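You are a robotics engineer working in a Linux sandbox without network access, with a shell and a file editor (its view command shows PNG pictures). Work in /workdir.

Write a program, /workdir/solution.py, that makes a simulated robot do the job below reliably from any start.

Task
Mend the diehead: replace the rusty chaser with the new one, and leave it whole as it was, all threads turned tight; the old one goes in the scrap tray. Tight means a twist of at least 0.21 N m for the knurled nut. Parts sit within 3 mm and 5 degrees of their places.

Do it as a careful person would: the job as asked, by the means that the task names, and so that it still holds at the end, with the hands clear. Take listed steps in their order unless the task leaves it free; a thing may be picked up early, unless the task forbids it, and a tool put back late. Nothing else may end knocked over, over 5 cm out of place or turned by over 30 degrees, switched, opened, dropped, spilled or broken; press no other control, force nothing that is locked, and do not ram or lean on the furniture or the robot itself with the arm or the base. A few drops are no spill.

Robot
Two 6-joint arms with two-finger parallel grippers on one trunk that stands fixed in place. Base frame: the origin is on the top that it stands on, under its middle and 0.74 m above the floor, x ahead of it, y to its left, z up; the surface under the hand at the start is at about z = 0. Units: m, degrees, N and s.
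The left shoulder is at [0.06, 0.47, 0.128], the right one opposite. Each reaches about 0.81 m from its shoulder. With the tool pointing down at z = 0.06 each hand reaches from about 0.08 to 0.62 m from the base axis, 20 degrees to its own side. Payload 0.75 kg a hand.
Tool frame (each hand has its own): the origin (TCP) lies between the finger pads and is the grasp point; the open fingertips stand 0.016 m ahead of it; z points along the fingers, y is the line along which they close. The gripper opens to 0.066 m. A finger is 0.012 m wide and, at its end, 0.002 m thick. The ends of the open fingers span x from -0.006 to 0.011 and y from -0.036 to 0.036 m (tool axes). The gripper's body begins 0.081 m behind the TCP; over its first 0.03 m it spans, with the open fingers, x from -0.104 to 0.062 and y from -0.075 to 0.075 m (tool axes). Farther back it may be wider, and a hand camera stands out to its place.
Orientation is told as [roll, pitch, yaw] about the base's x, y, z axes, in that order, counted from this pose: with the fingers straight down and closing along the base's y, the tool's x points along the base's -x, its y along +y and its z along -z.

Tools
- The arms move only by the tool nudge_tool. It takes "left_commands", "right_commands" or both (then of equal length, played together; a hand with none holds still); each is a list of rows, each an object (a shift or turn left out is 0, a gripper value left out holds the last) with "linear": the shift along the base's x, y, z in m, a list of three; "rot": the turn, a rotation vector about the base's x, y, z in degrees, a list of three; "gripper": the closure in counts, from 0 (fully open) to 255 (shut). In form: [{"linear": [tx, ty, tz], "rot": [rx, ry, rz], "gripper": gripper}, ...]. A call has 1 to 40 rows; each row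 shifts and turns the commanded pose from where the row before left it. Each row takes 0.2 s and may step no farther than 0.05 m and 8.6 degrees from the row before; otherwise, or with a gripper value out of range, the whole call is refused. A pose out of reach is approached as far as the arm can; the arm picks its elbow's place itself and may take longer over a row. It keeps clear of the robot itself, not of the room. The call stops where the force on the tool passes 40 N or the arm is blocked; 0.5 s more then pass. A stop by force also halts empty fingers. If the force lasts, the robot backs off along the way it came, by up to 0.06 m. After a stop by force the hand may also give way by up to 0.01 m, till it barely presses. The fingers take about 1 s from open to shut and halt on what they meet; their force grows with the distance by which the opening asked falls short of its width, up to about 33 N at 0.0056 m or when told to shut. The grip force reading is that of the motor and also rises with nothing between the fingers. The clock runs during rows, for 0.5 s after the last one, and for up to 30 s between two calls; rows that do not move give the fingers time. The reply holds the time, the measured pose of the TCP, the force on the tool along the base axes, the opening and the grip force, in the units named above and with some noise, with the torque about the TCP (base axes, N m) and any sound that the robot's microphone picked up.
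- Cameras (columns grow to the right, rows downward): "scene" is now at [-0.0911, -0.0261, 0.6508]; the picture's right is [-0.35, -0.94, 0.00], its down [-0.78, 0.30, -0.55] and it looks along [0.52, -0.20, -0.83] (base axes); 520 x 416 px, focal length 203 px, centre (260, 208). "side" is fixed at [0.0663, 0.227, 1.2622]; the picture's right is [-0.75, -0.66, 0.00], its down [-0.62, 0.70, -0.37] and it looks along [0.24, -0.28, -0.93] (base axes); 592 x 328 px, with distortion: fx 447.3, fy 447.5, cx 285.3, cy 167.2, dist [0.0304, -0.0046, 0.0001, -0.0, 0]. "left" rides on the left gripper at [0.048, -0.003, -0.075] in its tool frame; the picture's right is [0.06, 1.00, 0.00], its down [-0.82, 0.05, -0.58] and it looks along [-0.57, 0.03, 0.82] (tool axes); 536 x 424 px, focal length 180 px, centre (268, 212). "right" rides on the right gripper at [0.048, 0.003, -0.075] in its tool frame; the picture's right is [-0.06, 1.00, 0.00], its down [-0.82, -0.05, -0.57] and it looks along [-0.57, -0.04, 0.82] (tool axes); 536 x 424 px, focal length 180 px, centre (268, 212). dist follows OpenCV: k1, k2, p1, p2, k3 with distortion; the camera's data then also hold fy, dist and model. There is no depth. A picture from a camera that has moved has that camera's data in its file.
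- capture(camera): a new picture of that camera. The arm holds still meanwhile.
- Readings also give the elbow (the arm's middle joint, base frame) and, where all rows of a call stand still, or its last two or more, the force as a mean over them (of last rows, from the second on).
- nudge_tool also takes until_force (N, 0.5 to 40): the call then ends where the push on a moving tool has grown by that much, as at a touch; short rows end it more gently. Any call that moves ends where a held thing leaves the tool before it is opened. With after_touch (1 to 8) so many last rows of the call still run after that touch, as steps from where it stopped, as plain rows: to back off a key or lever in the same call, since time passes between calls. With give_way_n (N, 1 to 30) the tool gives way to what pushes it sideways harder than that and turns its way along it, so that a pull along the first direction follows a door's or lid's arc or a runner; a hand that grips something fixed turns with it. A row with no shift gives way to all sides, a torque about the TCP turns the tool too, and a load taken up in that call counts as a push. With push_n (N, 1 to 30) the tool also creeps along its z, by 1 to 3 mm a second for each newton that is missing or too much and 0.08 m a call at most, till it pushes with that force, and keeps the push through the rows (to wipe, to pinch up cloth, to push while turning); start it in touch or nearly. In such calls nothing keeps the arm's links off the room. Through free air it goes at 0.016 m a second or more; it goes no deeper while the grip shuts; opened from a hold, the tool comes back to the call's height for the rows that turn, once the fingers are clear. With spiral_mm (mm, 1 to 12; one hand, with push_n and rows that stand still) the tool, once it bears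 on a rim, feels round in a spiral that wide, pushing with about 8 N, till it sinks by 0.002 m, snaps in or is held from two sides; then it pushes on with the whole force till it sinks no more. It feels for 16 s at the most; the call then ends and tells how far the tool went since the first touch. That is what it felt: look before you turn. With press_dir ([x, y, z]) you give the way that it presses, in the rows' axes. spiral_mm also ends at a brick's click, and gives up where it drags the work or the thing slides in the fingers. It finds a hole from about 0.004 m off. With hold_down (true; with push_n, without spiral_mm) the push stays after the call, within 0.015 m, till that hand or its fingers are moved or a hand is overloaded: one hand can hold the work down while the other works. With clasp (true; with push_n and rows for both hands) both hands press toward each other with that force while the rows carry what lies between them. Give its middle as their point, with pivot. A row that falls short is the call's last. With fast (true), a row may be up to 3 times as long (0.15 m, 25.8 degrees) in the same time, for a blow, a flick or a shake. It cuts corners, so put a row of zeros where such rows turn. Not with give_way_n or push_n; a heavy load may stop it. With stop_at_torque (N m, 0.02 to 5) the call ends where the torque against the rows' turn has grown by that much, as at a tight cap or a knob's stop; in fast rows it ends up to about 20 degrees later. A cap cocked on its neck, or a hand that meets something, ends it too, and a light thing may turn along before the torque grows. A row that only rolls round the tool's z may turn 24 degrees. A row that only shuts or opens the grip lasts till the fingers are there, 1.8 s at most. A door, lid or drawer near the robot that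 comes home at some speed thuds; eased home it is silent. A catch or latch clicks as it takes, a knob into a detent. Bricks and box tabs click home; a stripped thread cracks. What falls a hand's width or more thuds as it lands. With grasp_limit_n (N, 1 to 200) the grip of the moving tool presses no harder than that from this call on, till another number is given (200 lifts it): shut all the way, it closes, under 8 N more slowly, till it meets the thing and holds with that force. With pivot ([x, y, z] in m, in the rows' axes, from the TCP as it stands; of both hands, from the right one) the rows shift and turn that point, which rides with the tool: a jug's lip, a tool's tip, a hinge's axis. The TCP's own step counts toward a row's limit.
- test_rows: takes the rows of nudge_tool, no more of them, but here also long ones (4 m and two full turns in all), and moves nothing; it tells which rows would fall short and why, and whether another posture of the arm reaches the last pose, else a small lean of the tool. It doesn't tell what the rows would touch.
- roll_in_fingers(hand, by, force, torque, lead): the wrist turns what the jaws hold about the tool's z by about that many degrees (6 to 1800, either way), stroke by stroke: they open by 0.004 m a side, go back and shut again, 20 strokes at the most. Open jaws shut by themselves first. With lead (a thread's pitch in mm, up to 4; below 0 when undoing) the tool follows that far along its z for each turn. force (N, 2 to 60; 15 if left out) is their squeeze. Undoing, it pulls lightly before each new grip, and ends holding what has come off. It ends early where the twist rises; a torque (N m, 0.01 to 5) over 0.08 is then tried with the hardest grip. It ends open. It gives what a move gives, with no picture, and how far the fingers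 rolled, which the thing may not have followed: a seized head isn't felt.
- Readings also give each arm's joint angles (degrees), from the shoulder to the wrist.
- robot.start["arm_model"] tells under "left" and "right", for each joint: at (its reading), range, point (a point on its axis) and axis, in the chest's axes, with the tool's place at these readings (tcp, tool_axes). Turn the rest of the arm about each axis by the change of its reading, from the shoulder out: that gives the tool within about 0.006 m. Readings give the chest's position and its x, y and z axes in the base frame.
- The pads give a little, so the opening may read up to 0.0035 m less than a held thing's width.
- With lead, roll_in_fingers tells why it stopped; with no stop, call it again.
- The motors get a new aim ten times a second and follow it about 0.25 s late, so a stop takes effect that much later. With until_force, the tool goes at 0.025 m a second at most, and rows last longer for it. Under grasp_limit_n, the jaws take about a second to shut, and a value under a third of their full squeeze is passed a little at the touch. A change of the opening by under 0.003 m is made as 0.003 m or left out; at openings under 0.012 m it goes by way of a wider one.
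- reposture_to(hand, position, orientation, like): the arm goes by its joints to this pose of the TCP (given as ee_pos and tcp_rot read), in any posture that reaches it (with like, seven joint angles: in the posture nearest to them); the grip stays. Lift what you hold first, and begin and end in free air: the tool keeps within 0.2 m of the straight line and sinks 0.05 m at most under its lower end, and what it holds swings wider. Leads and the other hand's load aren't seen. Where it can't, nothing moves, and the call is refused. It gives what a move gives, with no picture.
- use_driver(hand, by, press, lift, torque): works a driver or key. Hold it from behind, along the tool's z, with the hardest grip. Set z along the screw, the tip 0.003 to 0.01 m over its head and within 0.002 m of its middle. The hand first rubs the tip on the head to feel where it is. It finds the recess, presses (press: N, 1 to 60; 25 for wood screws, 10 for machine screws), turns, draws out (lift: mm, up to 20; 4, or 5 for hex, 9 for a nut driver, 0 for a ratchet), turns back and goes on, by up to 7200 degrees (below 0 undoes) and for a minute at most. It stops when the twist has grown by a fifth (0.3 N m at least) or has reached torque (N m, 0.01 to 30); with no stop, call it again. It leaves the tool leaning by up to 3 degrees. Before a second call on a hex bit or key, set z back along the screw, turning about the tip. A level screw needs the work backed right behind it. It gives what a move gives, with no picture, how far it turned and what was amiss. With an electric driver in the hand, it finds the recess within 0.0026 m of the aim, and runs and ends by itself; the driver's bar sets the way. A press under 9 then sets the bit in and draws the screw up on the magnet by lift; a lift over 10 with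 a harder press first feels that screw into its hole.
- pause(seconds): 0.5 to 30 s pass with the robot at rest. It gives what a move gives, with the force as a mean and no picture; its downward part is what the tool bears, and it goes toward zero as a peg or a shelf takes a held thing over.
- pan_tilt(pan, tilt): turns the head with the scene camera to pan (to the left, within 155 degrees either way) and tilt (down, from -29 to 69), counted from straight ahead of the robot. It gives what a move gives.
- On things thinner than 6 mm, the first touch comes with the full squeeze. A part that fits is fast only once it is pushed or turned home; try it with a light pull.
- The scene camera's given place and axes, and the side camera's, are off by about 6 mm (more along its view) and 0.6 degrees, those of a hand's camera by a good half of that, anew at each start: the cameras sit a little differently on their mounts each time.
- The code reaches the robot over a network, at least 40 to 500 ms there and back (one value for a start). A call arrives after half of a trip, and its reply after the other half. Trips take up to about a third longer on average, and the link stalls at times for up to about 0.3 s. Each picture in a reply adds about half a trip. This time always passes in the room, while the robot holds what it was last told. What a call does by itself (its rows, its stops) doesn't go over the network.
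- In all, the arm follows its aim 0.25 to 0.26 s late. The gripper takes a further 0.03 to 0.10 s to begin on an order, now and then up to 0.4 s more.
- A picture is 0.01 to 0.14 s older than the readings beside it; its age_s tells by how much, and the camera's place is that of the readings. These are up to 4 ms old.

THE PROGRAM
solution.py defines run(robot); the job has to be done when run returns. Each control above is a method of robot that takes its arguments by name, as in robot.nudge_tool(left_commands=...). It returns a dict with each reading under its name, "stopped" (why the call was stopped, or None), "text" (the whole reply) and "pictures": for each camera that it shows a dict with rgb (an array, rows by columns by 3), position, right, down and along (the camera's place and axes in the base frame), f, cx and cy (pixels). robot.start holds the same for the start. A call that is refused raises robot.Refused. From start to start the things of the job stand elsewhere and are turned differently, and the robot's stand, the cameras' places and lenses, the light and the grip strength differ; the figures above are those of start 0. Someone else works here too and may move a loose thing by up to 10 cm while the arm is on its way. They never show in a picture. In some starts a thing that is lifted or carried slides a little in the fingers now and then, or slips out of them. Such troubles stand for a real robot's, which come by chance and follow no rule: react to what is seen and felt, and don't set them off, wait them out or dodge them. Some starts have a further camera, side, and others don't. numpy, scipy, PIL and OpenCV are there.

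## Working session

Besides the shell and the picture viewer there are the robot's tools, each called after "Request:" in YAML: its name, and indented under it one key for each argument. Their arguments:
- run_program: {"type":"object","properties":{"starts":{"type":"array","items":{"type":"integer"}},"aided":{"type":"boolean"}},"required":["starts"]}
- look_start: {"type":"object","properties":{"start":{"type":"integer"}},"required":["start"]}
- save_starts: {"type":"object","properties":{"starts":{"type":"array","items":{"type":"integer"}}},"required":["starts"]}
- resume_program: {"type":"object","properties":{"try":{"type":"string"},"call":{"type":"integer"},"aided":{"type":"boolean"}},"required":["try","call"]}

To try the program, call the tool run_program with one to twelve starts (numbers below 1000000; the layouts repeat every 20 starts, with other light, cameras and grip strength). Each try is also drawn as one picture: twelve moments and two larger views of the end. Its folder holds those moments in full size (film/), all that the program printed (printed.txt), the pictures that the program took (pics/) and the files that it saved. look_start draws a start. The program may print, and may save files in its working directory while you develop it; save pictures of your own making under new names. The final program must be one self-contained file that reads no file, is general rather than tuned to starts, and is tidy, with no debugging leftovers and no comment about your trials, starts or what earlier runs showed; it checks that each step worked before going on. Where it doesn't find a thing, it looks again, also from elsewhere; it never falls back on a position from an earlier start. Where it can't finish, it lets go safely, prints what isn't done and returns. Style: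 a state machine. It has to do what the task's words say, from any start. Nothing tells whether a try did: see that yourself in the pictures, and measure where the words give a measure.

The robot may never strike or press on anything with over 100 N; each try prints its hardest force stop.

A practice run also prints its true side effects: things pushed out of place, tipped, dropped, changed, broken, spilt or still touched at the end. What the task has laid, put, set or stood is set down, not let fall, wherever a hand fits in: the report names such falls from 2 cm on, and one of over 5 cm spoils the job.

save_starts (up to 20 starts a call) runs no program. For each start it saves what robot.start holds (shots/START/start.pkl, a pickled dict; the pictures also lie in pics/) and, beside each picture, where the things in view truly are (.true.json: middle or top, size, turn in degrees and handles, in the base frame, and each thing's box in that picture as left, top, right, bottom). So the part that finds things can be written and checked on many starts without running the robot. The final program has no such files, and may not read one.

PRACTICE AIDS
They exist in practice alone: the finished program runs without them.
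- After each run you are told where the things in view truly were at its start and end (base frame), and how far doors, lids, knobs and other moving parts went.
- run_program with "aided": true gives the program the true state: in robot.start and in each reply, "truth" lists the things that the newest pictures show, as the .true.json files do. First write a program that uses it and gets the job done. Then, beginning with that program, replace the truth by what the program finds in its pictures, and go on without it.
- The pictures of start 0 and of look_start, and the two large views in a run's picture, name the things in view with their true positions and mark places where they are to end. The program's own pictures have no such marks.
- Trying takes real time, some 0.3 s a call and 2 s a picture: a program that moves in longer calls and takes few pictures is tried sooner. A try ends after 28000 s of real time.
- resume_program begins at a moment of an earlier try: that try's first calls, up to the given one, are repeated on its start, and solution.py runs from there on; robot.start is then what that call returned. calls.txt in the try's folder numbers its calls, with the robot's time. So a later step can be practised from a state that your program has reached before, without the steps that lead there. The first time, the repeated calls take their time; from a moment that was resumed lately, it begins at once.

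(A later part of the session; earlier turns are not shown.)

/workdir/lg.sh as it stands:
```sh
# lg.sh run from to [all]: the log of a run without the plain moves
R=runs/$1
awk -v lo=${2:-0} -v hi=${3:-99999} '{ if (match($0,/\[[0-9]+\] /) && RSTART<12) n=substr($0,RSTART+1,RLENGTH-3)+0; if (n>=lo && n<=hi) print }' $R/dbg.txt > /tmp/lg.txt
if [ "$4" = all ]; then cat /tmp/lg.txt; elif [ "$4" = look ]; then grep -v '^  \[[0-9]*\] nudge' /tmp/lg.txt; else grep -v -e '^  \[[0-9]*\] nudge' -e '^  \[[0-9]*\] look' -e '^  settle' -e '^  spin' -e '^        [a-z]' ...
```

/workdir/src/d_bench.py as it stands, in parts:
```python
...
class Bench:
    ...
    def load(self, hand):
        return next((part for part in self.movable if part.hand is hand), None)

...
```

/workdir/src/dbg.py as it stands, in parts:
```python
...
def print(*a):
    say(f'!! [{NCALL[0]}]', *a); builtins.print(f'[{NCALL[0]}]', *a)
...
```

```bash
cd /workdir && cat src/b_vision.py
```

```text
# ---------------------------------------------------------------- pictures

MAT_COLOUR = np.array([95.0, 130.0, 103.0])


def likeness(kind, rgb):
    """How much (0 to 1) balanced colours look like a material."""
    r, g, b = rgb[..., 0], rgb[..., 1], rgb[..., 2]
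    total = r + g + b + 20
    green, blue = g / (r + 1), b / (r + 1)
    if kind == "red":
        return ramp((r - 1.55 * g) / total, -0.03, 0.06) * ramp(r, 25, 45)
    if kind == "blue":
        return ramp((b - np.maximum(g, r)) / total, 0.02, 0.08)
    if kind == "brass":
        return (ramp((g - b) / total, 0.05, 0.1) * ramp((r - g) / total, 0.0, 0.04)
                * ramp(green, 0.45, 0.6) * ramp(total, 95, 135))
    if kind == "olive":
        return ramp(green - blue, 0.45, 0.6) * ramp(-green, -1.35, -1.2) * ramp(r, 25, 40)
    if kind == "rust":
        return ramp(-green, -0.82, -0.7) * ramp(green - blue, 0.06, 0.14) * ramp(r, 35, 55)
    if kind == "yellow":
        return ramp(green - blue, 0.3, 0.45) * ramp(-green, -1.15, -1.02) * ramp(r, 35, 60)
    if kind == "steel":
        return ramp(-(abs(r - g) + abs(g - b)) / total, -0.09, -0.045) * ramp(total, 100, 160)
    if kind == "mat":
        hue = np.hypot(r / (g + 1) - MAT_COLOUR[0] / MAT_COLOUR[1], b / (g + 1) - MAT_COLOUR[2] / MAT_COLOUR[1])
        return ramp(-hue, -0.2, -0.12) * ramp(g, 35, 55)
    return ramp(-total, -130, -80)


def backdrop(kind, rgb):
    """How much colours look like what a part of that material may be seen against."""
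    return np.max([likeness(other, rgb) for other in {"mat", "red", "blue", "yellow", "dark"} - {kind}], axis=0)


def sample(image, pixels):
    pixels = pixels.astype(np.float32)
    return cv2.remap(image, pixels[..., 0], pixels[..., 1], cv2.INTER_LINEAR, borderMode=cv2.BORDER_REPLICATE)


class Picture:
    """A camera picture whose colours are balanced on the green bench mat."""

    def __init__(self, shot):
        rgb = shot["rgb"].astype(np.float32)
        r, g, b = rgb[::3, ::3].reshape(-1, 3).T
        mat = (g > 1.12 * r) & (g > 1.03 * b) & (g > 40) & (r > 0.5 * g) & (b > 0.5 * g)
        if mat.sum() > 200:
            rgb *= (MAT_COLOUR / [np.median(c[mat]) for c in (r, g, b)]).astype(np.float32)
        self.rgb = rgb
        self.f = shot["f"]
        self.centre = np.array([shot["cx"], shot["cy"]]) - 0.5
        axes = np.array([shot["right"], shot["down"], shot["along"]]).T
        self.read_pose = frame(Rotation.from_matrix(axes).as_matrix(), shot["position"])
        self.pose = self.read_pose
        self.covered = np.zeros(rgb.shape[:2], bool)

    def project(self, points):
        local = (np.asarray(points) - self.pose[:3, 3]) @ self.pose[:3, :3]
        return self.f * local[..., :2] / np.maximum(local[..., 2:], 1e-3) + self.centre

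    def within(self, pixels, margin=4):
        return ((pixels > margin) & (pixels < np.array(self.rgb.shape[1::-1]) - 1 - margin)).all(-1)

    def shows(self, pixels):
        """Whether the pixels lie in the picture and clear of the fingers."""
        shown = self.within(pixels)
        at = np.round(pixels[shown]).astype(int)
        shown[shown] = ~self.covered[at[:, 1], at[:, 0]]
        return shown

    def material(self, kind, points):
        """How much each point of a grid looks like a material; 0 where it is out of sight."""
        pixels = self.project(points)
        return likeness(kind, sample(self.rgb, pixels)) * self.shows(pixels)

    def fitness(self, shape, pose, margin):
        """How clearly (up to 1) the shape's material ends at its outline, if it stands at pose."""
        inside, outside = self.material(shape.kind, apply(pose, shape.borders(margin))).mean(axis=1)
        return inside - outside

    def silhouette(self, corners):
        """Mask of the pixels that the convex body with these corners covers."""
        mask = np.zeros(self.covered.shape, np.uint8)
        pixels = np.round(np.clip(self.project(corners), -999, 1999)).astype(np.int32)
        return cv2.fillConvexPoly(mask, cv2.convexHull(pixels), 1)

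    def span(self, shape):
        """About how many pixels long the shape looks."""
        return np.hypot(2 * shape.radius, shape.height) * self.f / self.pose[2, 3]

    def relief(self, parts):
        """For each pixel, the height at which it meets one of the parts (else 0), and that part's material."""
        eye, pixels = self.pose[:3, 3], np.dstack(np.indices(self.covered.shape)[::-1])
        rays = np.dstack([(pixels - self.centre) / self.f, np.ones(self.covered.shape)]) @ self.pose[:3, :3].T
        heights, kinds = np.zeros(self.covered.shape, np.float32), np.full(self.covered.shape, "", object)
        for part in parts:
            corners = apply(part.pose, np.vstack(part.shape.corners))
            mask = (self.silhouette(corners) > 0) & (rays[..., 2] < -0.1)
            levels = np.arange(corners[:, 2].max() - 0.0003, corners[:, 2].min(), -0.0015)
            points = eye + (rays[mask] / rays[mask][:, 2:])[:, None] * (levels - eye[2])[:, None]
            tops = np.zeros_like(heights)
            tops[mask] = (levels * (part.shape.distance(apply(inverse(part.pose), points)) < 0)).max(axis=1)
            kinds[tops > heights] = part.shape.kind
            heights = np.maximum(heights, tops)
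        return heights, kinds

    def clues(self, shape, known):
        """For each pixel, above 0 if it may show the shape and below if not, and the height of what may hide it.

        The clue is 0 where a finger or the top of a known part accounts for the pixel.
        Brass looks olive where it mirrors the mat.
        """
        heights, kinds = self.relief(known)
        level = heights == cv2.dilate(heights, np.ones((3, 3), np.uint8))
        explained = cv2.dilate(np.uint8(level & (kinds == shape.kind)), np.ones((5, 5), np.uint8)) > 0
        own = np.maximum(likeness(shape.kind, self.rgb), likeness("olive", self.rgb) * (shape.kind == "brass"))
        clues = own - (1 - own) * (0.1 + 0.7 * backdrop(shape.kind, self.rgb))
        clues = np.where(explained, np.minimum(clues, 0), clues) * ~self.covered
        _, patches, stats, _ = cv2.connectedComponentsWithStats(np.uint8(clues > 0), connectivity=4)
        too_large = stats[patches, cv2.CC_STAT_AREA] > 2 * self.span(shape) ** 2
        clues[too_large] = np.minimum(clues[too_large], -0.2)
        return np.dstack([np.pad(clues[1:-1, 1:-1], 1), heights]).astype(np.float32)

    def sets_off(self, shape, pose, known=False):
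        """Whether mat, tray, die head or the known pixels surround the shape's silhouette, if it is at pose."""
        solid = self.silhouette(apply(pose, np.vstack(shape.corners)))
        distance = cv2.distanceTransform(1 - solid, cv2.DIST_L2, 3)
        band = (distance > 2) & (distance < 5)
        shaded_mat = self.rgb[..., 1] > np.maximum(1.12 * self.rgb[..., 0], 1.06 * self.rgb[..., 2])
        return band.any() and np.maximum((shaded_mat | known)[band], backdrop(shape.kind, self.rgb[band])).mean() > 0.6

    def search(self, shape, centre, radius, floor=0.0, cell=0.0015, least=0.4):
        """The likeliest upright poses of a shape that stands at the height floor, best first."""
        steps = np.arange(-radius - shape.radius, radius + shape.radius, cell)
        x, y = np.meshgrid(centre[0] + steps, centre[1] + steps)
        seen = self.material(shape.kind, np.dstack([x, y, np.full_like(x, floor + shape.points[0, 2])]))
        seen = cv2.GaussianBlur(seen.astype(np.float32), (0, 0), 0.6)
        margin = 0.03 * shape.radius + 1.4 * cell
        half = int((shape.radius + margin) / cell) + 2
        yaws = np.arange(0, shape.period, 1.5 * cell / shape.radius) if shape.period else [0.0]
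        scores = []
        for yaw in yaws:
            stencil = np.zeros((2 * half + 1,) * 2, np.float32)
            for sign, border in zip((1, -1), apply(upright(0, 0, 0, yaw), shape.borders(margin))):
                at = np.round(border[:, :2] / cell).astype(int) + half
                np.add.at(stencil, (at[:, 1], at[:, 0]), sign / len(border))
            scores.append(cv2.filter2D(seen, -1, stencil, borderType=cv2.BORDER_CONSTANT))
        best, score = np.argmax(scores, axis=0), np.max(scores, axis=0)
        score[np.hypot(x - centre[0], y - centre[1]) > radius] = 0
        poses = []
        while len(poses) < 6 and score.max() > least:
            at = np.unravel_index(score.argmax(), score.shape)
            poses.append(upright(x[at], y[at], floor, yaws[best[at]]))
            score[np.hypot(x - x[at], y - y[at]) < 1.5 * shape.radius] = 0
        return poses

    def find_edges(self, pixels, normals, kind, reach):
        """Along each outward normal, the offset at which the material ends, and whether it does."""
        steps = np.arange(-reach - 4, reach + 4.01, 0.5)
        profile = sample(self.rgb, pixels[:, None] + steps[None, :, None] * normals[:, None])
        inside = likeness(kind, profile)

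        def window(values, first, last):
            return np.mean([values[:, 8 + k:len(steps) - 8 + k] for k in range(first, last + 1)], axis=0)

        contrast = np.linalg.norm(window(profile, 1, 2) - window(profile, -2, -1), axis=2)
        beyond = window(inside, 2, 6) * (0.4 if kind == "steel" else 0.95)
        score = (window(inside, -6, -2) * (1 - beyond) * np.sqrt(np.minimum(contrast, 60))
                 * (1 + contrast / 500) * (contrast > 8) * np.exp(-0.5 * (steps[8:-8] / (0.8 * reach)) ** 2))
        rows, best = np.arange(len(pixels)), score.argmax(axis=1)
        near = profile[rows[:, None], best[:, None] + 8 + np.arange(-5, 6)]
        first = near[:, :2].mean(axis=1)
        change = near[:, -2:].mean(axis=1) - first
        share = ((near - first[:, None]) * change[:, None]).sum(2) / ((change ** 2).sum(1)[:, None] + 1e-6)
        offsets = steps[8:-8][best] + 0.5 * (5.5 - np.clip(share, 0, 1).sum(axis=1))
        return offsets, (score[rows, best] > 1.0) & self.within(pixels + offsets[:, None] * normals)


# ---------------------------------------------------------------- models of the parts

def ring(radius, z, count, x=0.0, y=0.0):
    angles = np.linspace(0, 2 * np.pi, count, endpoint=False)
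    out = np.c_[np.cos(angles), np.sin(angles), np.zeros(count)]
    return np.array([x, y, z]) + radius * out, out


def hole(*where):
    points, outward = ring(*where)
    return points, -outward


def oblong(half_x, half_y, z, spacing):
    points, normals = [], []
    for out, half, span in (((1, 0), half_x, half_y), ((-1, 0), half_x, half_y),
                            ((0, 1), half_y, half_x), ((0, -1), half_y, half_x)):
        out = np.array([*out, 0.0])
        along = np.linspace(-1, 1, int(2 * span / spacing) + 2)[1:-1, None] * span
        points.append(out * half + along * np.cross(UP, out) + z * UP)
        normals.append(np.tile(out, (len(along), 1)))
    return np.vstack(points), np.vstack(normals)


class Shape:
    """Upright solids of one material, less a bore and slots, and their level outlines.

    An outline is (points, outward normals, depth). Where the wall under it faces the camera, its
    silhouette lies lower by that depth, or is of no use if that is nan. The shape looks the same
    again after a turn of period, or is round if that is 0. It can rest at the tilts rests (degrees).
    """

    def __init__(self, kind, period, outlines, cylinders=(), boxes=(), bore=0.0, slots=(), rests=(0, 180)):
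        self.kind, self.period, self.rests = kind, period, np.radians(rests)
        self.cylinders, self.boxes, self.bore, self.slots = cylinders, boxes, bore, slots
        self.points = np.vstack([o[0] for o in outlines])
        self.normals = np.vstack([o[1] for o in outlines])
        self.depths = np.concatenate([np.broadcast_to(o[2], len(o[0])) for o in outlines])
        self.corners = [np.array(list(product(*zip(low, high)))) for low, high in boxes]
        self.corners += [np.vstack([ring(radius, z, 24, x, y)[0] for z in (low, high)])
                         for x, y, radius, low, high in cylinders]
        self.radius = np.linalg.norm(self.points[:, :2], axis=1).max()
        self.height = np.vstack(self.corners)[:, 2].max()
        self.middle = upright(0, 0, self.height / 2)

    def borders(self, margin):
        """Points just inside and just outside the outlines."""
        return np.array([self.points - margin * self.normals, self.points + margin * self.normals])

    def edges(self, eye):
        """Points, tangents and outward directions of the outlines as seen from eye."""
        drop = np.where(((eye - self.points) * self.normals).sum(axis=1) > 0, self.depths, 0.0)
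        sure = ~np.isnan(drop)
        return (self.points - np.outer(drop, UP))[sure], np.cross(UP, self.normals[sure]), self.normals[sure]

    def distance(self, points):
        """About how far each point lies outside the solids; below 0 if it is inside."""
        x, y, z = np.moveaxis(points, -1, 0)
        apart = [np.maximum(np.hypot(x - a, y - b) - radius, np.maximum(low - z, z - high))
                 for a, b, radius, low, high in self.cylinders]
        apart += [np.maximum(low - points, points - high).max(axis=-1) for low, high in self.boxes]
        hollows = [0.001 - shape.distance(apply(inverse(pose), points)) for shape, pose in self.slots]
        hollows += [self.bore - np.hypot(x, y)] if self.bore else []
        return np.max([np.min(apart, axis=0), *hollows], axis=0)

    def skin(self, count):
        """Points spread evenly over the surface, and the normals there."""
        reach = np.array([self.radius, self.radius, self.height / 2]) + 0.001
        points = self.middle[:3, 3] + reach * np.random.default_rng(0).uniform(-1, 1, (200 * count, 3))
        points = points[np.abs(self.distance(points)) < 0.0005]
        apart = self.distance(points)
        normals = np.stack([(self.distance(points + 1e-7 * e) - apart) / 1e-7 for e in np.eye(3)], axis=1)
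        points -= apart[:, None] * normals
        order = np.lexsort([heading(points.T), np.round(points[:, 2] / 0.005), np.round(normals[:, 2])])
        chosen = order[np.linspace(0, len(order) - 1, count).astype(int)]
        return points[chosen], normals[chosen]

    def turned_like(self, pose, other):
        """Of the upright poses that look the same as pose, the one that is turned most like the other pose."""
        change = wrap(yaw_of(pose) - yaw_of(other), self.period) if self.period else 0.0
        return upright(*pose[:3, 3], yaw_of(other) + change)

    def resting(self, rot, x, y):
        """The pose with that rotation in which it rests on the bench with its middle over x, y."""
        pose = frame(rot, (x, y, 0.0)) @ inverse(self.middle)
        return raised(pose, -apply(pose, np.vstack(self.corners))[:, 2].min())

    def hides(self, eye, points):
        """Whether the solids stand between the eye and each point."""
        ray = eye - points
        ray[np.abs(ray) < 1e-9] = 1e-9
        hidden = np.zeros(len(points), bool)
        for x, y, radius, low, high in self.cylinders:
            rel = points[:, :2] - (x, y)
            a, b = (ray[:, :2] ** 2).sum(1), (rel * ray[:, :2]).sum(1)
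            square = b * b - a * ((rel ** 2).sum(1) - radius ** 2)
            root = np.sqrt(np.maximum(square, 0))
            levels = np.sort((np.array([low, high]) - points[:, 2:]) / ray[:, 2:], axis=1)
            enter = np.maximum((-b - root) / a, levels[:, 0])
            leave = np.minimum((-b + root) / a, levels[:, 1])
            hidden |= (square > 0) & (leave > np.maximum(enter, 0.06))
        for low, high in self.boxes:
            ends = np.sort([(np.array(low) - points) / ray, (np.array(high) - points) / ray], axis=0)
            hidden |= ends[1].min(axis=1) > np.maximum(ends[0].max(axis=1), 0.06)
        return hidden


class Fingers:
    """The straight silhouette edges of the two fingers at an opening, in the tool frame."""

    kind = "dark"
    LINES = np.array([[[0.01829, 0.0236, -0.03429], [0.00797, 0.00197, 0.01614]],
                      [[0.00773, -0.00012, 0.01505], [-0.00038, -0.00004, 0.01544]],
                      [[-0.00195, 0.00014, 0.01442], [-0.02567, 0.00671, -0.05124]]])

    def __init__(self, width):
        self.width = width
        self.lines = [(self.LINES + (0, width / 2, 0)) * (1, side, 1) for side in (1, -1)]
        points, tangents, outward = [], [], []
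        for side, lines in zip((1, -1), self.lines):
            for (a, b), shares in zip(lines, (np.linspace(0.05, 0.95, 20), np.linspace(0.3, 0.7, 4),
                                              np.linspace(0.05, 0.95, 24))):
                points.append(a + shares[:, None] * (b - a))
                tangents.append(np.tile((b - a) / norm(b - a), (len(shares), 1)))
                outward.append(tangents[-1] * side)
        self.points, self.tangents, self.sense = np.vstack(points), np.vstack(tangents), np.vstack(outward)

    def edges(self, eye):
        return self.points, self.tangents, np.cross(self.points - eye, self.sense)

    def hides(self, eye, points):
        return np.zeros(len(points), bool)

    def bulk(self):
        """Points all over the fingers."""
        along, across, through = np.meshgrid(np.linspace(0, 1.8, 20), np.linspace(0, 1, 4), (0, 0.5, 1))
        x = -0.003 - 0.017 * along + across * (0.012 + 0.027 * along)
        y = self.width / 2 + through * (0.002 + 0.022 * along)
        return np.vstack([np.stack([x, side * y, 0.0155 - 0.05 * along], axis=-1).reshape(-1, 3) for side in (1, -1)])

    def shadow(self, picture, tool):
        """Mask of the pixels that the fingers cover, with a small margin."""
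        mask = np.zeros(picture.rgb.shape[:2], np.uint8)
        for side, lines in zip((1, -1), self.lines):
            outer, tip, inner, root = picture.project(apply(tool, [lines[0, 0], *lines[1], lines[2, 1]]))
            bulge = outer + (0, -12)
            corners = [bulge + (600 * side, -30), bulge, outer, tip, inner, inner + 3 * (root - inner),
                       root + (600 * side, 600)]
            cv2.fillPoly(mask, [np.round(corners).astype(np.int32)], 1)
        return cv2.dilate(mask, cv2.getStructuringElement(cv2.MORPH_ELLIPSE, (7, 7))) > 0
```

```bash
cd /workdir && cat src/dbg.py; cat ckl.py; cat resume.txt; cat t27.py; cat stress_036.txt
```

```text
# ---- development only
import pickle, os, sys, time, traceback, builtins
np.set_printoptions(precision=4, suppress=True, linewidth=200)
LOG = open('dbg.txt', 'w')
NCALL = [0]
TRUTH = [None]
def say(*a):
    builtins.print(*a, file=LOG, flush=True)
def print(*a):
    say(f'!! [{NCALL[0]}]', *a); builtins.print(f'[{NCALL[0]}]', *a)
def mm(v): return (np.asarray(v) * 1000).round(1)
def brief(r, h):
    return f"t={r['t']} {h[0]} {r[h+'_ee_pos']} {r[h+'_tcp_rot']} F{r[h+'_contact_force']} M{r[h+'_moment']} w={r[h+'_width']} g={r[h+'_gripper_force']}"
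class Spy:
    def __init__(s, robot):
        s.r = robot; s.start = robot.start; s.Refused = robot.Refused
    def __getattr__(s, name):
        def f(**kw):
            NCALL[0] += 1
            r = getattr(s.r, name)(**kw)
            if name == 'capture':
                TRUTH[0] = r.get('truth', None)
                return r
            h = kw.get('hand') or ('left' if 'left_commands' in kw else 'right')
            o = {k: v for k, v in kw.items() if not k.endswith('commands') and k != 'hand'}
            say(f'  [{NCALL[0]}]', name[:5], len(kw.get(h + '_commands', [])), o or '', brief(r, h))
            if r['stopped']: say(f'  STOP [{NCALL[0]}]', r['stopped'], r[h+'_contact_force'], r[h+'_moment'])
            for l in r['text'].split('\n'):
                if l and not l.startswith(('t:', 'left_', 'right_', 'chest', 'head pan', 'stops so far', 'left joints allow', 'right joints allow', 'Stopped', 'stopped')): say('     >>', l[:200])
            return r
        return f
def draw(picture, parts, spreads, scale=2):
    im = cv2.resize(np.clip(picture.rgb[:, :, ::-1], 0, 255).astype(np.uint8), None, fx=scale, fy=scale, interpolation=cv2.INTER_CUBIC)
    for p in parts:
        pl = p.place
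        pts = apply(pl, p.shape.edges(apply(inverse(pl), picture.pose[:3, 3]))[0])
        for u in picture.project(pts):
            if abs(u).max() < 2000: cv2.circle(im, tuple(np.round((u + .5) * scale - .5).astype(int)), 1, (255, 255, 0) if p not in spreads else (255, 0, 255), -1)
    return im
TRUE_NAME = {'cover': 'die head cover', 'left nut': 'knurled nut', 'right nut': 'knurled nut'}
def true_of(link, p):
    c = [(apply(inverse(link.origin), t['centre']), t) for t in TRUTH[0] or [] if 'centre' in t and t['name'] == TRUE_NAME.get(p.name, p.name)]
    if not c or not hasattr(link, 'true_origin'): return ''
    c = [(np.array(t['centre']) - link.true_origin, t) for _, t in c]
    mid = apply(p.place, (0, 0, p.shape.height / 2))
    v, t = min(c, key=lambda c: norm(c[0] - mid))
    return f"| err {mm(mid - v).round(0)} Tyaw {t.get('yaw')} Ttilt {t.get('tilt')}"
_study = Hand.study
def study(self, picture, spreads, reach):
    parts = list(spreads)
    before = self.pose; pre = dict(state=self.state.copy(), cov=self.cov.copy(), parts=[(p.name, p.pose.copy(), spreads.get(p), bool(p.hand)) for p in parts])
    old = {p: p.pose for p in parts}
    _study(self, picture, spreads, reach); spreads = [p for p in spreads if spreads[p].any()]
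    d = gap(self.pose, before)
    say(f'  [{NCALL[0]}] look {self.side[0]}', mm(self.pose[:3, 3]).round(0), 'd', mm(d[:3]), np.degrees(d[3:]).round(1), ' '.join(f'{p.name.replace(" ", "")[:5]}:{p.matched}/{p.shown}' for p in parts))
    for p in spreads:
        w = p.place; e = gap(p.pose, old[p])
        if p.hand: say('       held', p.name, 'slide', mm(e[:3]), np.degrees(e[3:]).round(1), true_of(self.link, p))
        else: say('       ', p.name, mm(w[:3, 3]), np.degrees(w[:2, 2]).round(1) if tilt_of(w) > 1e-3 else '', 'yaw %.1f' % np.degrees(yaw_of(w)), true_of(self.link, p))
    os.makedirs('dbg', exist_ok=True)
    cv2.imwrite(f'dbg/{NCALL[0]:04d}.jpg', draw(picture, parts, spreads), [cv2.IMWRITE_JPEG_QUALITY, 70])
    pickle.dump(dict(pre, side=self.side, origin=self.link.origin, png=cv2.imencode('.jpg', np.clip(picture.rgb, 0, 255).astype(np.uint8), [cv2.IMWRITE_JPEG_QUALITY, 97, cv2.IMWRITE_JPEG_SAMPLING_FACTOR, cv2.IMWRITE_JPEG_SAMPLING_FACTOR_444])[1], f=picture.f, centre=picture.centre, pose=picture.pose, read_pose=picture.read_pose, q=picture.q, mount=picture.mount, tool=self.pose, width=self.read('width'), truth=TRUTH[0], post=self.state, postparts=[p.pose for p in parts]), open(f'dbg/{NCALL[0]:04d}.pkl', 'wb'))
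Hand.study = study
_settle = Hand.settle
def settle(self, goal, *a, **k):
    n = NCALL[0]; _settle(self, goal, *a, **k); e = gap(self.pose, goal)
    say('  settle', NCALL[0] - n, mm(e[:3]), np.degrees(e[3:]).round(1))
Hand.settle = settle
DRIVES = []
_drive = Hand.drive
def drive(self, joints, **k):
    q0, a0 = self.q, self.aim.copy()
    try: return _drive(self, joints, **k)
    finally: DRIVES.append(dict(n=NCALL[0], side=self.side, q0=q0, a0=a0, joints=np.array(joints), q1=self.q, a1=self.aim.copy(), k=k, w=self.read('width'), g=self.read('gripper_force'), F=self.read('contact_force'), stopped=self.link.reading['stopped']))
Hand.drive = drive
_spin = Hand.spin
def spin(self, angle, **k):
    a, r = self.pose, self.roll; out = _spin(self, angle, **k)
    say('  spin %.0f/%.0f' % (np.degrees(self.roll - r), np.degrees(angle)), 'drift', mm(self.pose[:3, 3] - a[:3, 3]), 'lean', np.degrees(self.pose[:2, 2]).round(1), 'twist %.2f' % self.twist)
    return out
Hand.spin = spin
def traced(cls, name, show):
    inner = getattr(cls, name)
    def f(self, *a, **k):
        out = inner(self, *a, **k)
        say(f'  * [{NCALL[0]}] {name}', show(self, out, *a, **k))
        return out
    setattr(cls, name, f)
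def tip_at(self, out, tip, *a, **k): return str(mm(apply(self.pose, tip))) + str(np.degrees(self.pose[:2, 2]).round(1)) + str(self.read('contact_force'))
traced(Hand, 'dip', tip_at); traced(Hand, 'wiggle', tip_at)
traced(Bench, 'spot', lambda s, o, part, hands: f'{part.name} base {mm((s.link.origin @ o)[:2, 3])} yaw {np.degrees(yaw_of(o)):.0f}')
traced(Bench, 'hold', lambda s, o, part, hand, tool: f'{part.name} {hand.side} {mm(part.pose[:3, 3])} {np.degrees(part.pose[:2, 2]).round(1)} w={hand.read("width")} g={hand.read("gripper_force")} q={np.degrees(hand.q).round(0)}')
traced(Bench, 'sight', lambda s, o, hand, part, *a: f'{part.name} {o} {part.matched}/{part.shown} ' + true_of(s.link, part))
traced(Bench, 'sits', lambda s, o, hand, part: f'{part.name} {o}')
traced(Bench, 'confirm', lambda s, o, part: f'{part.name} {o} {mm(part.pose[:2, 3])}')
traced(Bench, 'locate', lambda s, o, part: f'{part.name}')
traced(Job, 'greyness', lambda s, o, end: o)
def posed(s, part): return f'{part.name} mid {mm(part.middle).round(0)} tilt {np.degrees(tilt_of(part.place)):.0f} z {part.place[:3, 2].round(2)} x {part.place[:3, 0].round(2)} seated {part.seated} ' + true_of(s.link, part)
traced(Bench, 'examine', lambda s, o, part, possible, last: f'{o} ' + posed(s, part))
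traced(Bench, 'seek', lambda s, o, part: posed(s, part))
traced(Bench, 'plan_rescue', lambda s, o, part: f'{o[0].side} grip {part.grips.index(o[1])} slant {180 - np.degrees(tilt_of(part.pose @ o[2])):.0f} -> place {mm(o[3][:3, 3]).round(0)} tilt {np.degrees(tilt_of(o[3])):.0f} slant {180 - np.degrees(tilt_of(o[3] @ o[2])):.0f}')
_find = Survey.find
def find(self, centre, radius, possible):
    t = time.process_time(); self.fits = []
    out = _find(self, centre, radius, possible)
    say(f'  * [{NCALL[0]}] survey {self.shape.kind} cpu {time.process_time() - t:.1f} n={len(out)}', *self.fits)
    return out
Survey.find = find
_refine = Survey.refine
def refine(self, spot):
    o = _refine(self, spot)
    self.fits.append(f'{mm((o[0] @ self.shape.middle)[:3, 3]).round(0)} t{np.degrees(tilt_of(o[0])):.0f} s{o[1]:.2f} f{o[2]:.2f} o{np.mean([p.sets_off(self.shape, o[0], c[..., 1] > 0) for p, c in self.views]):.1f};')
    return o
Survey.refine = refine
_locate = Bench.locate
def locate(self, part):
    if part.pose is not None and part is not self.tray:
        checkpoint((self, self.state_name), 'lost ' + part.name)
        ts = [t for t in TRUTH[0] or [] if t['name'] == TRUE_NAME.get(part.name, part.name)]
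        print('LOST', part.name, 'last', mm(part.pose[:2, 3]).round(0), [(mm(np.array(t['centre']) - self.link.true_origin).round(0).tolist(), t['yaw'], t['tilt']) for t in ts])
    _locate(self, part)
Bench.locate = locate

# fault injection: the fingers are opened while a part is carried
STRESS = eval(open('/workdir/stress.txt').read()) if os.path.exists('/workdir/stress.txt') else {}
class Quit(Exception): pass
def maybe_drop(self, part, moment):
    plan = getattr(self, 'plan', None)
    if plan and plan[0][:3] == (self.state_name, part.name, moment):
        _, _, _, shift, rot = plan.pop(0)
        hand = part.hand
        hand.move(nudged(hand.pose, np.r_[shift, np.radians(rot)]), step=0.01)
        print('INJECTED drop of', part.name, mm(part.middle).round(0))
        hand.jaws(min(WIDE_OPEN, part.grip.opening + 0.01)); self.link.call('pause', seconds=1.0); hand.jaws(0.0)
        self.dropped = True
_lift = Bench.lift
def lift(self, part, height):
    _lift(self, part, height); maybe_drop(self, part, 'lift')
    if not part.hand.grips(part.grip.width): self.look(part.hand)
Bench.lift = lift
_let_go = Bench.let_go
def let_go(self, part, pose):
    e = gap(part.place, pose); say('  * let_go', part.name, mm(e[:3]), np.degrees(e[3:]).round(1), part.hand.read('contact_force')); _let_go(self, part, pose)
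Bench.let_go = let_go

class Keep(pickle.Pickler):
    def persistent_id(s, o):
        if isinstance(o, Spy): return 'robot'
        if isinstance(o, (type, Shape, Grip, list)):
            for k, v in globals().items():
                if v is o and (getattr(o, '__module__', None) == __name__ or k.endswith('_GRIPS')): return k
                if k.endswith('_GRIPS') and any(g is o for g in v): return f'{k}[{v.index(o)}]'

class Load(pickle.Unpickler):
    def persistent_load(s, k): return s.robot if k == 'robot' else eval(k, globals())
def checkpoint(obj, label=''):
    os.makedirs('ck', exist_ok=True)
    with open(f'ck/{NCALL[0]:04d}.pkl', 'wb') as f: Keep(f).dump((NCALL[0], obj))
    say(f'CK {NCALL[0]} {label}')
def restore(robot):
    if robot.start['t'] == 0: return None
    with open(open('/workdir/resume.txt').read().strip(), 'rb') as f:
        u = Load(f); u.robot = robot; NCALL[0], obj = u.load()
    return obj
def stated(name):
    inner = getattr(Job, name)
    def f(self):
        self.state_name = name
        checkpoint((self, name), f'{name} t={self.link.reading["t"]} cpu={time.process_time():.0f}')
        if getattr(self, 'dropped', False) and not self.plan and STRESS.get('quit'): raise Quit('recovered')
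        return inner(self)
    setattr(Job, name, f)
for _n in list(vars(Job)):
    if _n.startswith(('find_', 'calib', 'remove_', 'scrap_', 'fit_', 'withdraw', 'inspect')): stated(_n)
def run(robot):
    spy = Spy(robot)
    job, state = restore(spy) or (Job(spy), 'find_die_head')
    if robot.start['t'] == 0:
        for t in robot.start.get('truth') or []:
            if t['name'] == 'die head cover': job.link.true_origin = np.array([*t['centre'][:2], 0])
    key = round(robot.start['left_ee_pos'][0], 4) if robot.start['t'] == 0 else 'resume'
    say('key', key)
    if key in STRESS: job.plan = list(STRESS[key])
    try:
        out = job.work(state)
    except Quit as e:
        out = str(e)
    except Exception:
        out = 'CRASH ' + traceback.format_exc()[-900:]
    pickle.dump(DRIVES, open('drives.pkl', 'wb'))
    print('END', out, 't=%.0f' % job.link.reading['t'], 'cpu=%.0f' % time.process_time())
# load a checkpoint offline: job = ck(run, n, scene_png)
import json, os, pickle, time, sys
os.makedirs('/tmp/ckl', exist_ok=True); os.chdir('/tmp/ckl')
src=''.join(open(f'/workdir/src/{n}.py').read() for n in('a_geom','b_vision','b2_shapes','b3_search','c_hand','d_bench','e_job'))
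exec(src)
np.set_printoptions(precision=2,suppress=True,linewidth=200)
from PIL import Image
class Load(pickle.Unpickler):
    def persistent_load(s, k): return s.robot if k == 'robot' else eval(k, globals())
def ck(run,n,scene):
    shot=json.load(open(f'/workdir/runs/{run}/pics/{scene}_scene.json')); shot['rgb']=np.array(Image.open(f'/workdir/runs/{run}/pics/{scene}_scene.png').convert('RGB'))
    class R:
        Refused=KeyError
        def capture(camera): return {'pictures':{'scene':shot}}
    u=Load(open(f'/workdir/runs/{run}/ck/{n:04d}.pkl','rb')); u.robot=R
    _,(job,state)=u.load(); job.retire=lambda h:None
    return job
def lying(shape,c,tilt,head,spin=0):
    return frame(turn((0,0,np.radians(head)))@turn((0,np.radians(tilt),0))@turn((0,0,np.radians(spin))),c)@inverse(shape.middle)
def put(part,pose):
    part.lost=True; part.seated=False; part.hand=None
    part.pose=pose if part.shape.period else pose@upright(0,0,0,heading(pose[2]))
def slant(m): return 180-np.degrees(tilt_of(m))
def ck0(run,n):
    class R: Refused=KeyError
    u=Load(open(f'/workdir/runs/{run}/ck/{n:04d}.pkl','rb')); u.robot=R
    _,(job,state)=u.load(); job.retire=lambda h:None; job.overview=lambda:job.first_view
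    return job
def fr(mid,z,x):
    z=np.array(z)/norm(z); x=np.array(x)-np.dot(x,z)*z; x/=norm(x)
    return frame(np.c_[x,np.cross(z,x),z],np.array(mid)/1000)@inverse(CHASER.middle)
/workdir/runs/036_start6/ck/0429.pkl
from off import *
def cr(run,ns,pt,r=60,s=3):
    ims=[]
    for n in ns:
        p,d=load(run,n); c=p.project(np.array(pt)).astype(int)
        pad=cv2.copyMakeBorder(p.rgb,r,r,r,r,0); im=pad[c[1]:c[1]+2*r,c[0]:c[0]+2*r]
        ims.append(cv2.resize(im,None,fx=s,fy=s,interpolation=cv2.INTER_CUBIC))
    return ims
if __name__=='__main__':
    save(cr('036_start6',[419,421,423,425,427],(-.02,.033,.053)),3)
{
0.267: [('fit_new_chaser','new chaser','lift',(0,0,0.02),(-30,20,0))],
0.3069: [('fit_nuts','left nut','lift',(0,0,0.02),(0,35,0))],
0.3363: [('remove_cover','cover','lift',(0.01,0.02,0.012),(0,0,0))],
0.3085: [('remove_guide','pipe guide','lift',(0.008,0,0.012),(0,0,0)), ('scrap_rusty_chaser','rusty chaser','lift',(0,0,0.012),(0,0,0))],
}
```

```bash
cd /workdir && cat > t40.py <<'EOF'
import pickle,glob,numpy as np
tot=0
for f in sorted(glob.glob('runs/0[34]*/drives.pkl')):
    D=pickle.load(open(f,'rb'))
    hi=[(d['n'],d['F'][2]) for d in D if not d['k'].get('touching') and (d['F'][2]>5 or d['F'][2]<-11)]
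    tot+=len(D)
    if hi: print(f[5:-11],len(hi),hi[:14])
print(tot)
EOF
python3 t40.py
```

```text
036_start4 1 [(615, 5.2)]
036_start6 3 [(329, 11.5), (330, 6.7), (336, 9.5)]
037_start6 1 [(564, 9.8)]
040_start311 27 [(697, 9.9), (699, 10.0), (700, 9.9), (701, 10.7), (702, 9.7), (703, 8.9), (704, 10.7), (705, 9.1), (706, 9.2), (707, 8.9), (708, 9.2), (709, 8.8), (710, 9.2), (711, 9.1)]
042_start324 22 [(655, 7.5), (657, 16.2), (658, 19.0), (659, 24.6), (660, 28.8), (725, -21.2), (730, 5.8), (731, 14.7), (732, 18.3), (733, 19.7), (734, 17.6), (735, 15.4), (736, 21.3), (737, 19.4)]
19078
```

```bash
cd /workdir && W=190 sh lg.sh 042_start324 640 800 | head -90
```

```text
  * [643] sight right nut True 40/40 | err [-0. -1.  0.] Tyaw -18.0 Ttilt 0
  * [647] sight right nut True 40/40 | err [ 0. -1.  0.] Tyaw -18.0 Ttilt 0
       held right nut slide [-0.5  0.   2.2] [-0.  -1.2 -0. ] | err [0. 1. 9.] Tyaw -20.0 Ttilt 1
       held right nut slide [-0.5  0.   1.8] [ 0. -1.  0.] | err [-1. -1. 10.] Tyaw 122.0 Ttilt 1
       held right nut slide [-0.3 -0.   1.3] [-0.  -0.7 -0. ] | err [-1. -2. 10.] Tyaw 122.0 Ttilt 2
  * [661] dip [  0.5 -45.5  78.7][-0. -0.][-6.1, -9.1, 29.3]
  * [663] dip [  8.2 -45.8  62.3][11.  -1.2][6.9, 8.9, 9.9]
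  * [664] dip [ 11.3 -46.1  61.7][15.6 -1.1][7.5, 10.0, 12.9]
  * [665] dip [ 14.4 -46.5  61.2][20.2 -1.2][5.9, 7.9, 11.2]
  * [666] dip [ 18.5 -47.5  57.7][24.6 -2.5][-1.9, -1.4, 24.9]
     >> right hand out of reach, approached as far as the arm can: row 1 (row 1: joint 6 at its end (1 is at the shoulder); short by 0.003 m and 2.0 degrees)
  * [669] dip [  6.4 -46.3  93.9][31.6 -4. ][-2.5, -4.3, 19.9]
  STOP [670] stopped in row 7 (right hand): the arm was blocked (hand on something outside); the commanded pose is now the measured one [-1.1, -3.2, -0.7] [0.07, -0.02, 0.02]
  * [671] sight right nut False 0/0 | err [  0.   0. -15.] Tyaw -160.0 Ttilt 0
!! [671] fit_nuts: the right nut isn't where it was
CK 671 lost right nut
!! [671] LOST right nut last [  0. -45.] [([0.0, 45.0, 86.0], -179.0, 0), ([0.0, -45.0, 93.0], -160.0, 0)]
  * [675] sits right nut False
  * [675] seek right nut mid [  0. -45.  92.] tilt 0 z [0. 0. 1.] x [1. 0. 0.] seated True | err [ 0.  0. -0.] Tyaw -159.0 Ttilt 0
  * [675] locate right nut
CK 675 fit_nuts t=1468.3 cpu=139
  * [677] sight right nut True 40/40 | err [ 0.  0. -0.] Tyaw -159.0 Ttilt 0
  * [680] sight right nut True 38/40 | err [ 0.  0. -0.] Tyaw -159.0 Ttilt 0
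  * [685] sight right nut True 38/40 | err [ 0.  0. -1.] Tyaw -160.0 Ttilt 0
  * [691] dip [ -0.3 -45.6  73.4][-0.6 -1.5][0.6, 1.4, -21.4]
  * [692] dip [ -0.4 -45.9  73.3][-0.8 -2.2][-6.1, -8.6, 0.2]
  * [696] sight right nut True 39/40 | err [0. 0. 0.] Tyaw 124.0 Ttilt 0
  * [701] dip [  4.1 -43.5  87. ][ 0.7 -0.4][3.6, 3.1, -0.2]
       held right nut slide [-0.  -0.  -0.1] [ 0.  0. -0.] | err [ 0. -1.  1.] Tyaw 50.0 Ttilt 1
       held right nut slide [-0.  -0.  -0.1] [-0.  0.  0.] | err [ 1. -0.  1.] Tyaw 50.0 Ttilt 1
       held right nut slide [-0.  -0.  -0.1] [-0.  0.  0.] | err [ 1. -0.  1.] Tyaw 50.0 Ttilt 0
  * [722] dip [  1.9 -44.8  78. ][ 0.4 -0. ][-1.8, -4.4, 4.1]
  * [724] dip [  0.5 -44.6  76.3][-0.1  0.3][3.6, 6.4, -5.2]
       held right nut slide [ 3.4 -0.  12.4] [ 0.   5.1 -0. ] | err [5. 1. 7.] Tyaw 44.0 Ttilt 2
       held right nut slide [ 0.  -0.   0.6] [ 0.   0.5 -0. ] | err [4. 0. 4.] Tyaw 45.0 Ttilt 4
  * [746] dip [  0.8 -43.2  73.8][-5.5 -1.7][-5.9, -4.7, 26.0]
  * [748] dip [ 12.8 -46.9  57.1][ 2.9 -2.4][-6.0, -2.8, 12.8]
  * [749] dip [ 15.  -46.3  57.1][ 6.8 -1.9][-1.9, 1.8, 12.1]
  * [750] dip [ 16.3 -46.1  57.3][10.6 -1.5][-3.3, -1.3, 11.2]
  * [751] dip [ 26.9 -44.8  52. ][14.8 -1.5][-2.0, 1.4, 24.3]
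  * [754] dip [ 30.1 -49.   91.1][22.5 -0.6][-1.1, 3.8, 11.3]
  * [756] sight right nut False 0/0 | err [  0. -90. -14.] Tyaw -178.0 Ttilt 0
!! [756] fit_nuts: the right nut isn't where it was
CK 756 lost right nut
!! [756] LOST right nut last [  0. -45.] [([0.0, 45.0, 86.0], -178.0, 0), ([-75.0, -105.0, 12.0], 5.0, 76)]
  * [760] sits right nut False
  * [770] survey steel cpu 48.3 n=3 [ -75. -107.   13.] t76 s0.33 f0.63 o1.0; [ -76. -107.   13.] t78 s0.32 f0.60 o1.0; [ -77. -266.   20.] t0 s0.08 f0.20 o0.8; [ -75. -106.   13.] t77 s0.32
  * [780] survey steel cpu 19.9 n=2 [ -77. -107.   14.] t75 s0.47 f0.60 o1.0; [ -76. -106.   13.] t77 s0.45 f0.58 o1.0;
  * [780] examine True right nut mid [ -77. -107.   14.] tilt 75 z [-0.07 -0.96  0.26] x [0.02 0.26 0.97] seated False | err [-2. -2.  2.] Tyaw 5.0 Ttilt 76
  * [780] seek right nut mid [ -77. -107.   14.] tilt 75 z [-0.07 -0.96  0.26] x [0.02 0.26 0.97] seated False | err [-2. -2.  2.] Tyaw 5.0 Ttilt 76
  * [782] plan_rescue right grip 3 slant 3 -> place [   4. -220.    8.] tilt 76 slant 2
  * let_go right nut [0.  0.  1.1] [ 0.  -0.3 -0. ] [-1.9, -2.3, 8.7]
```

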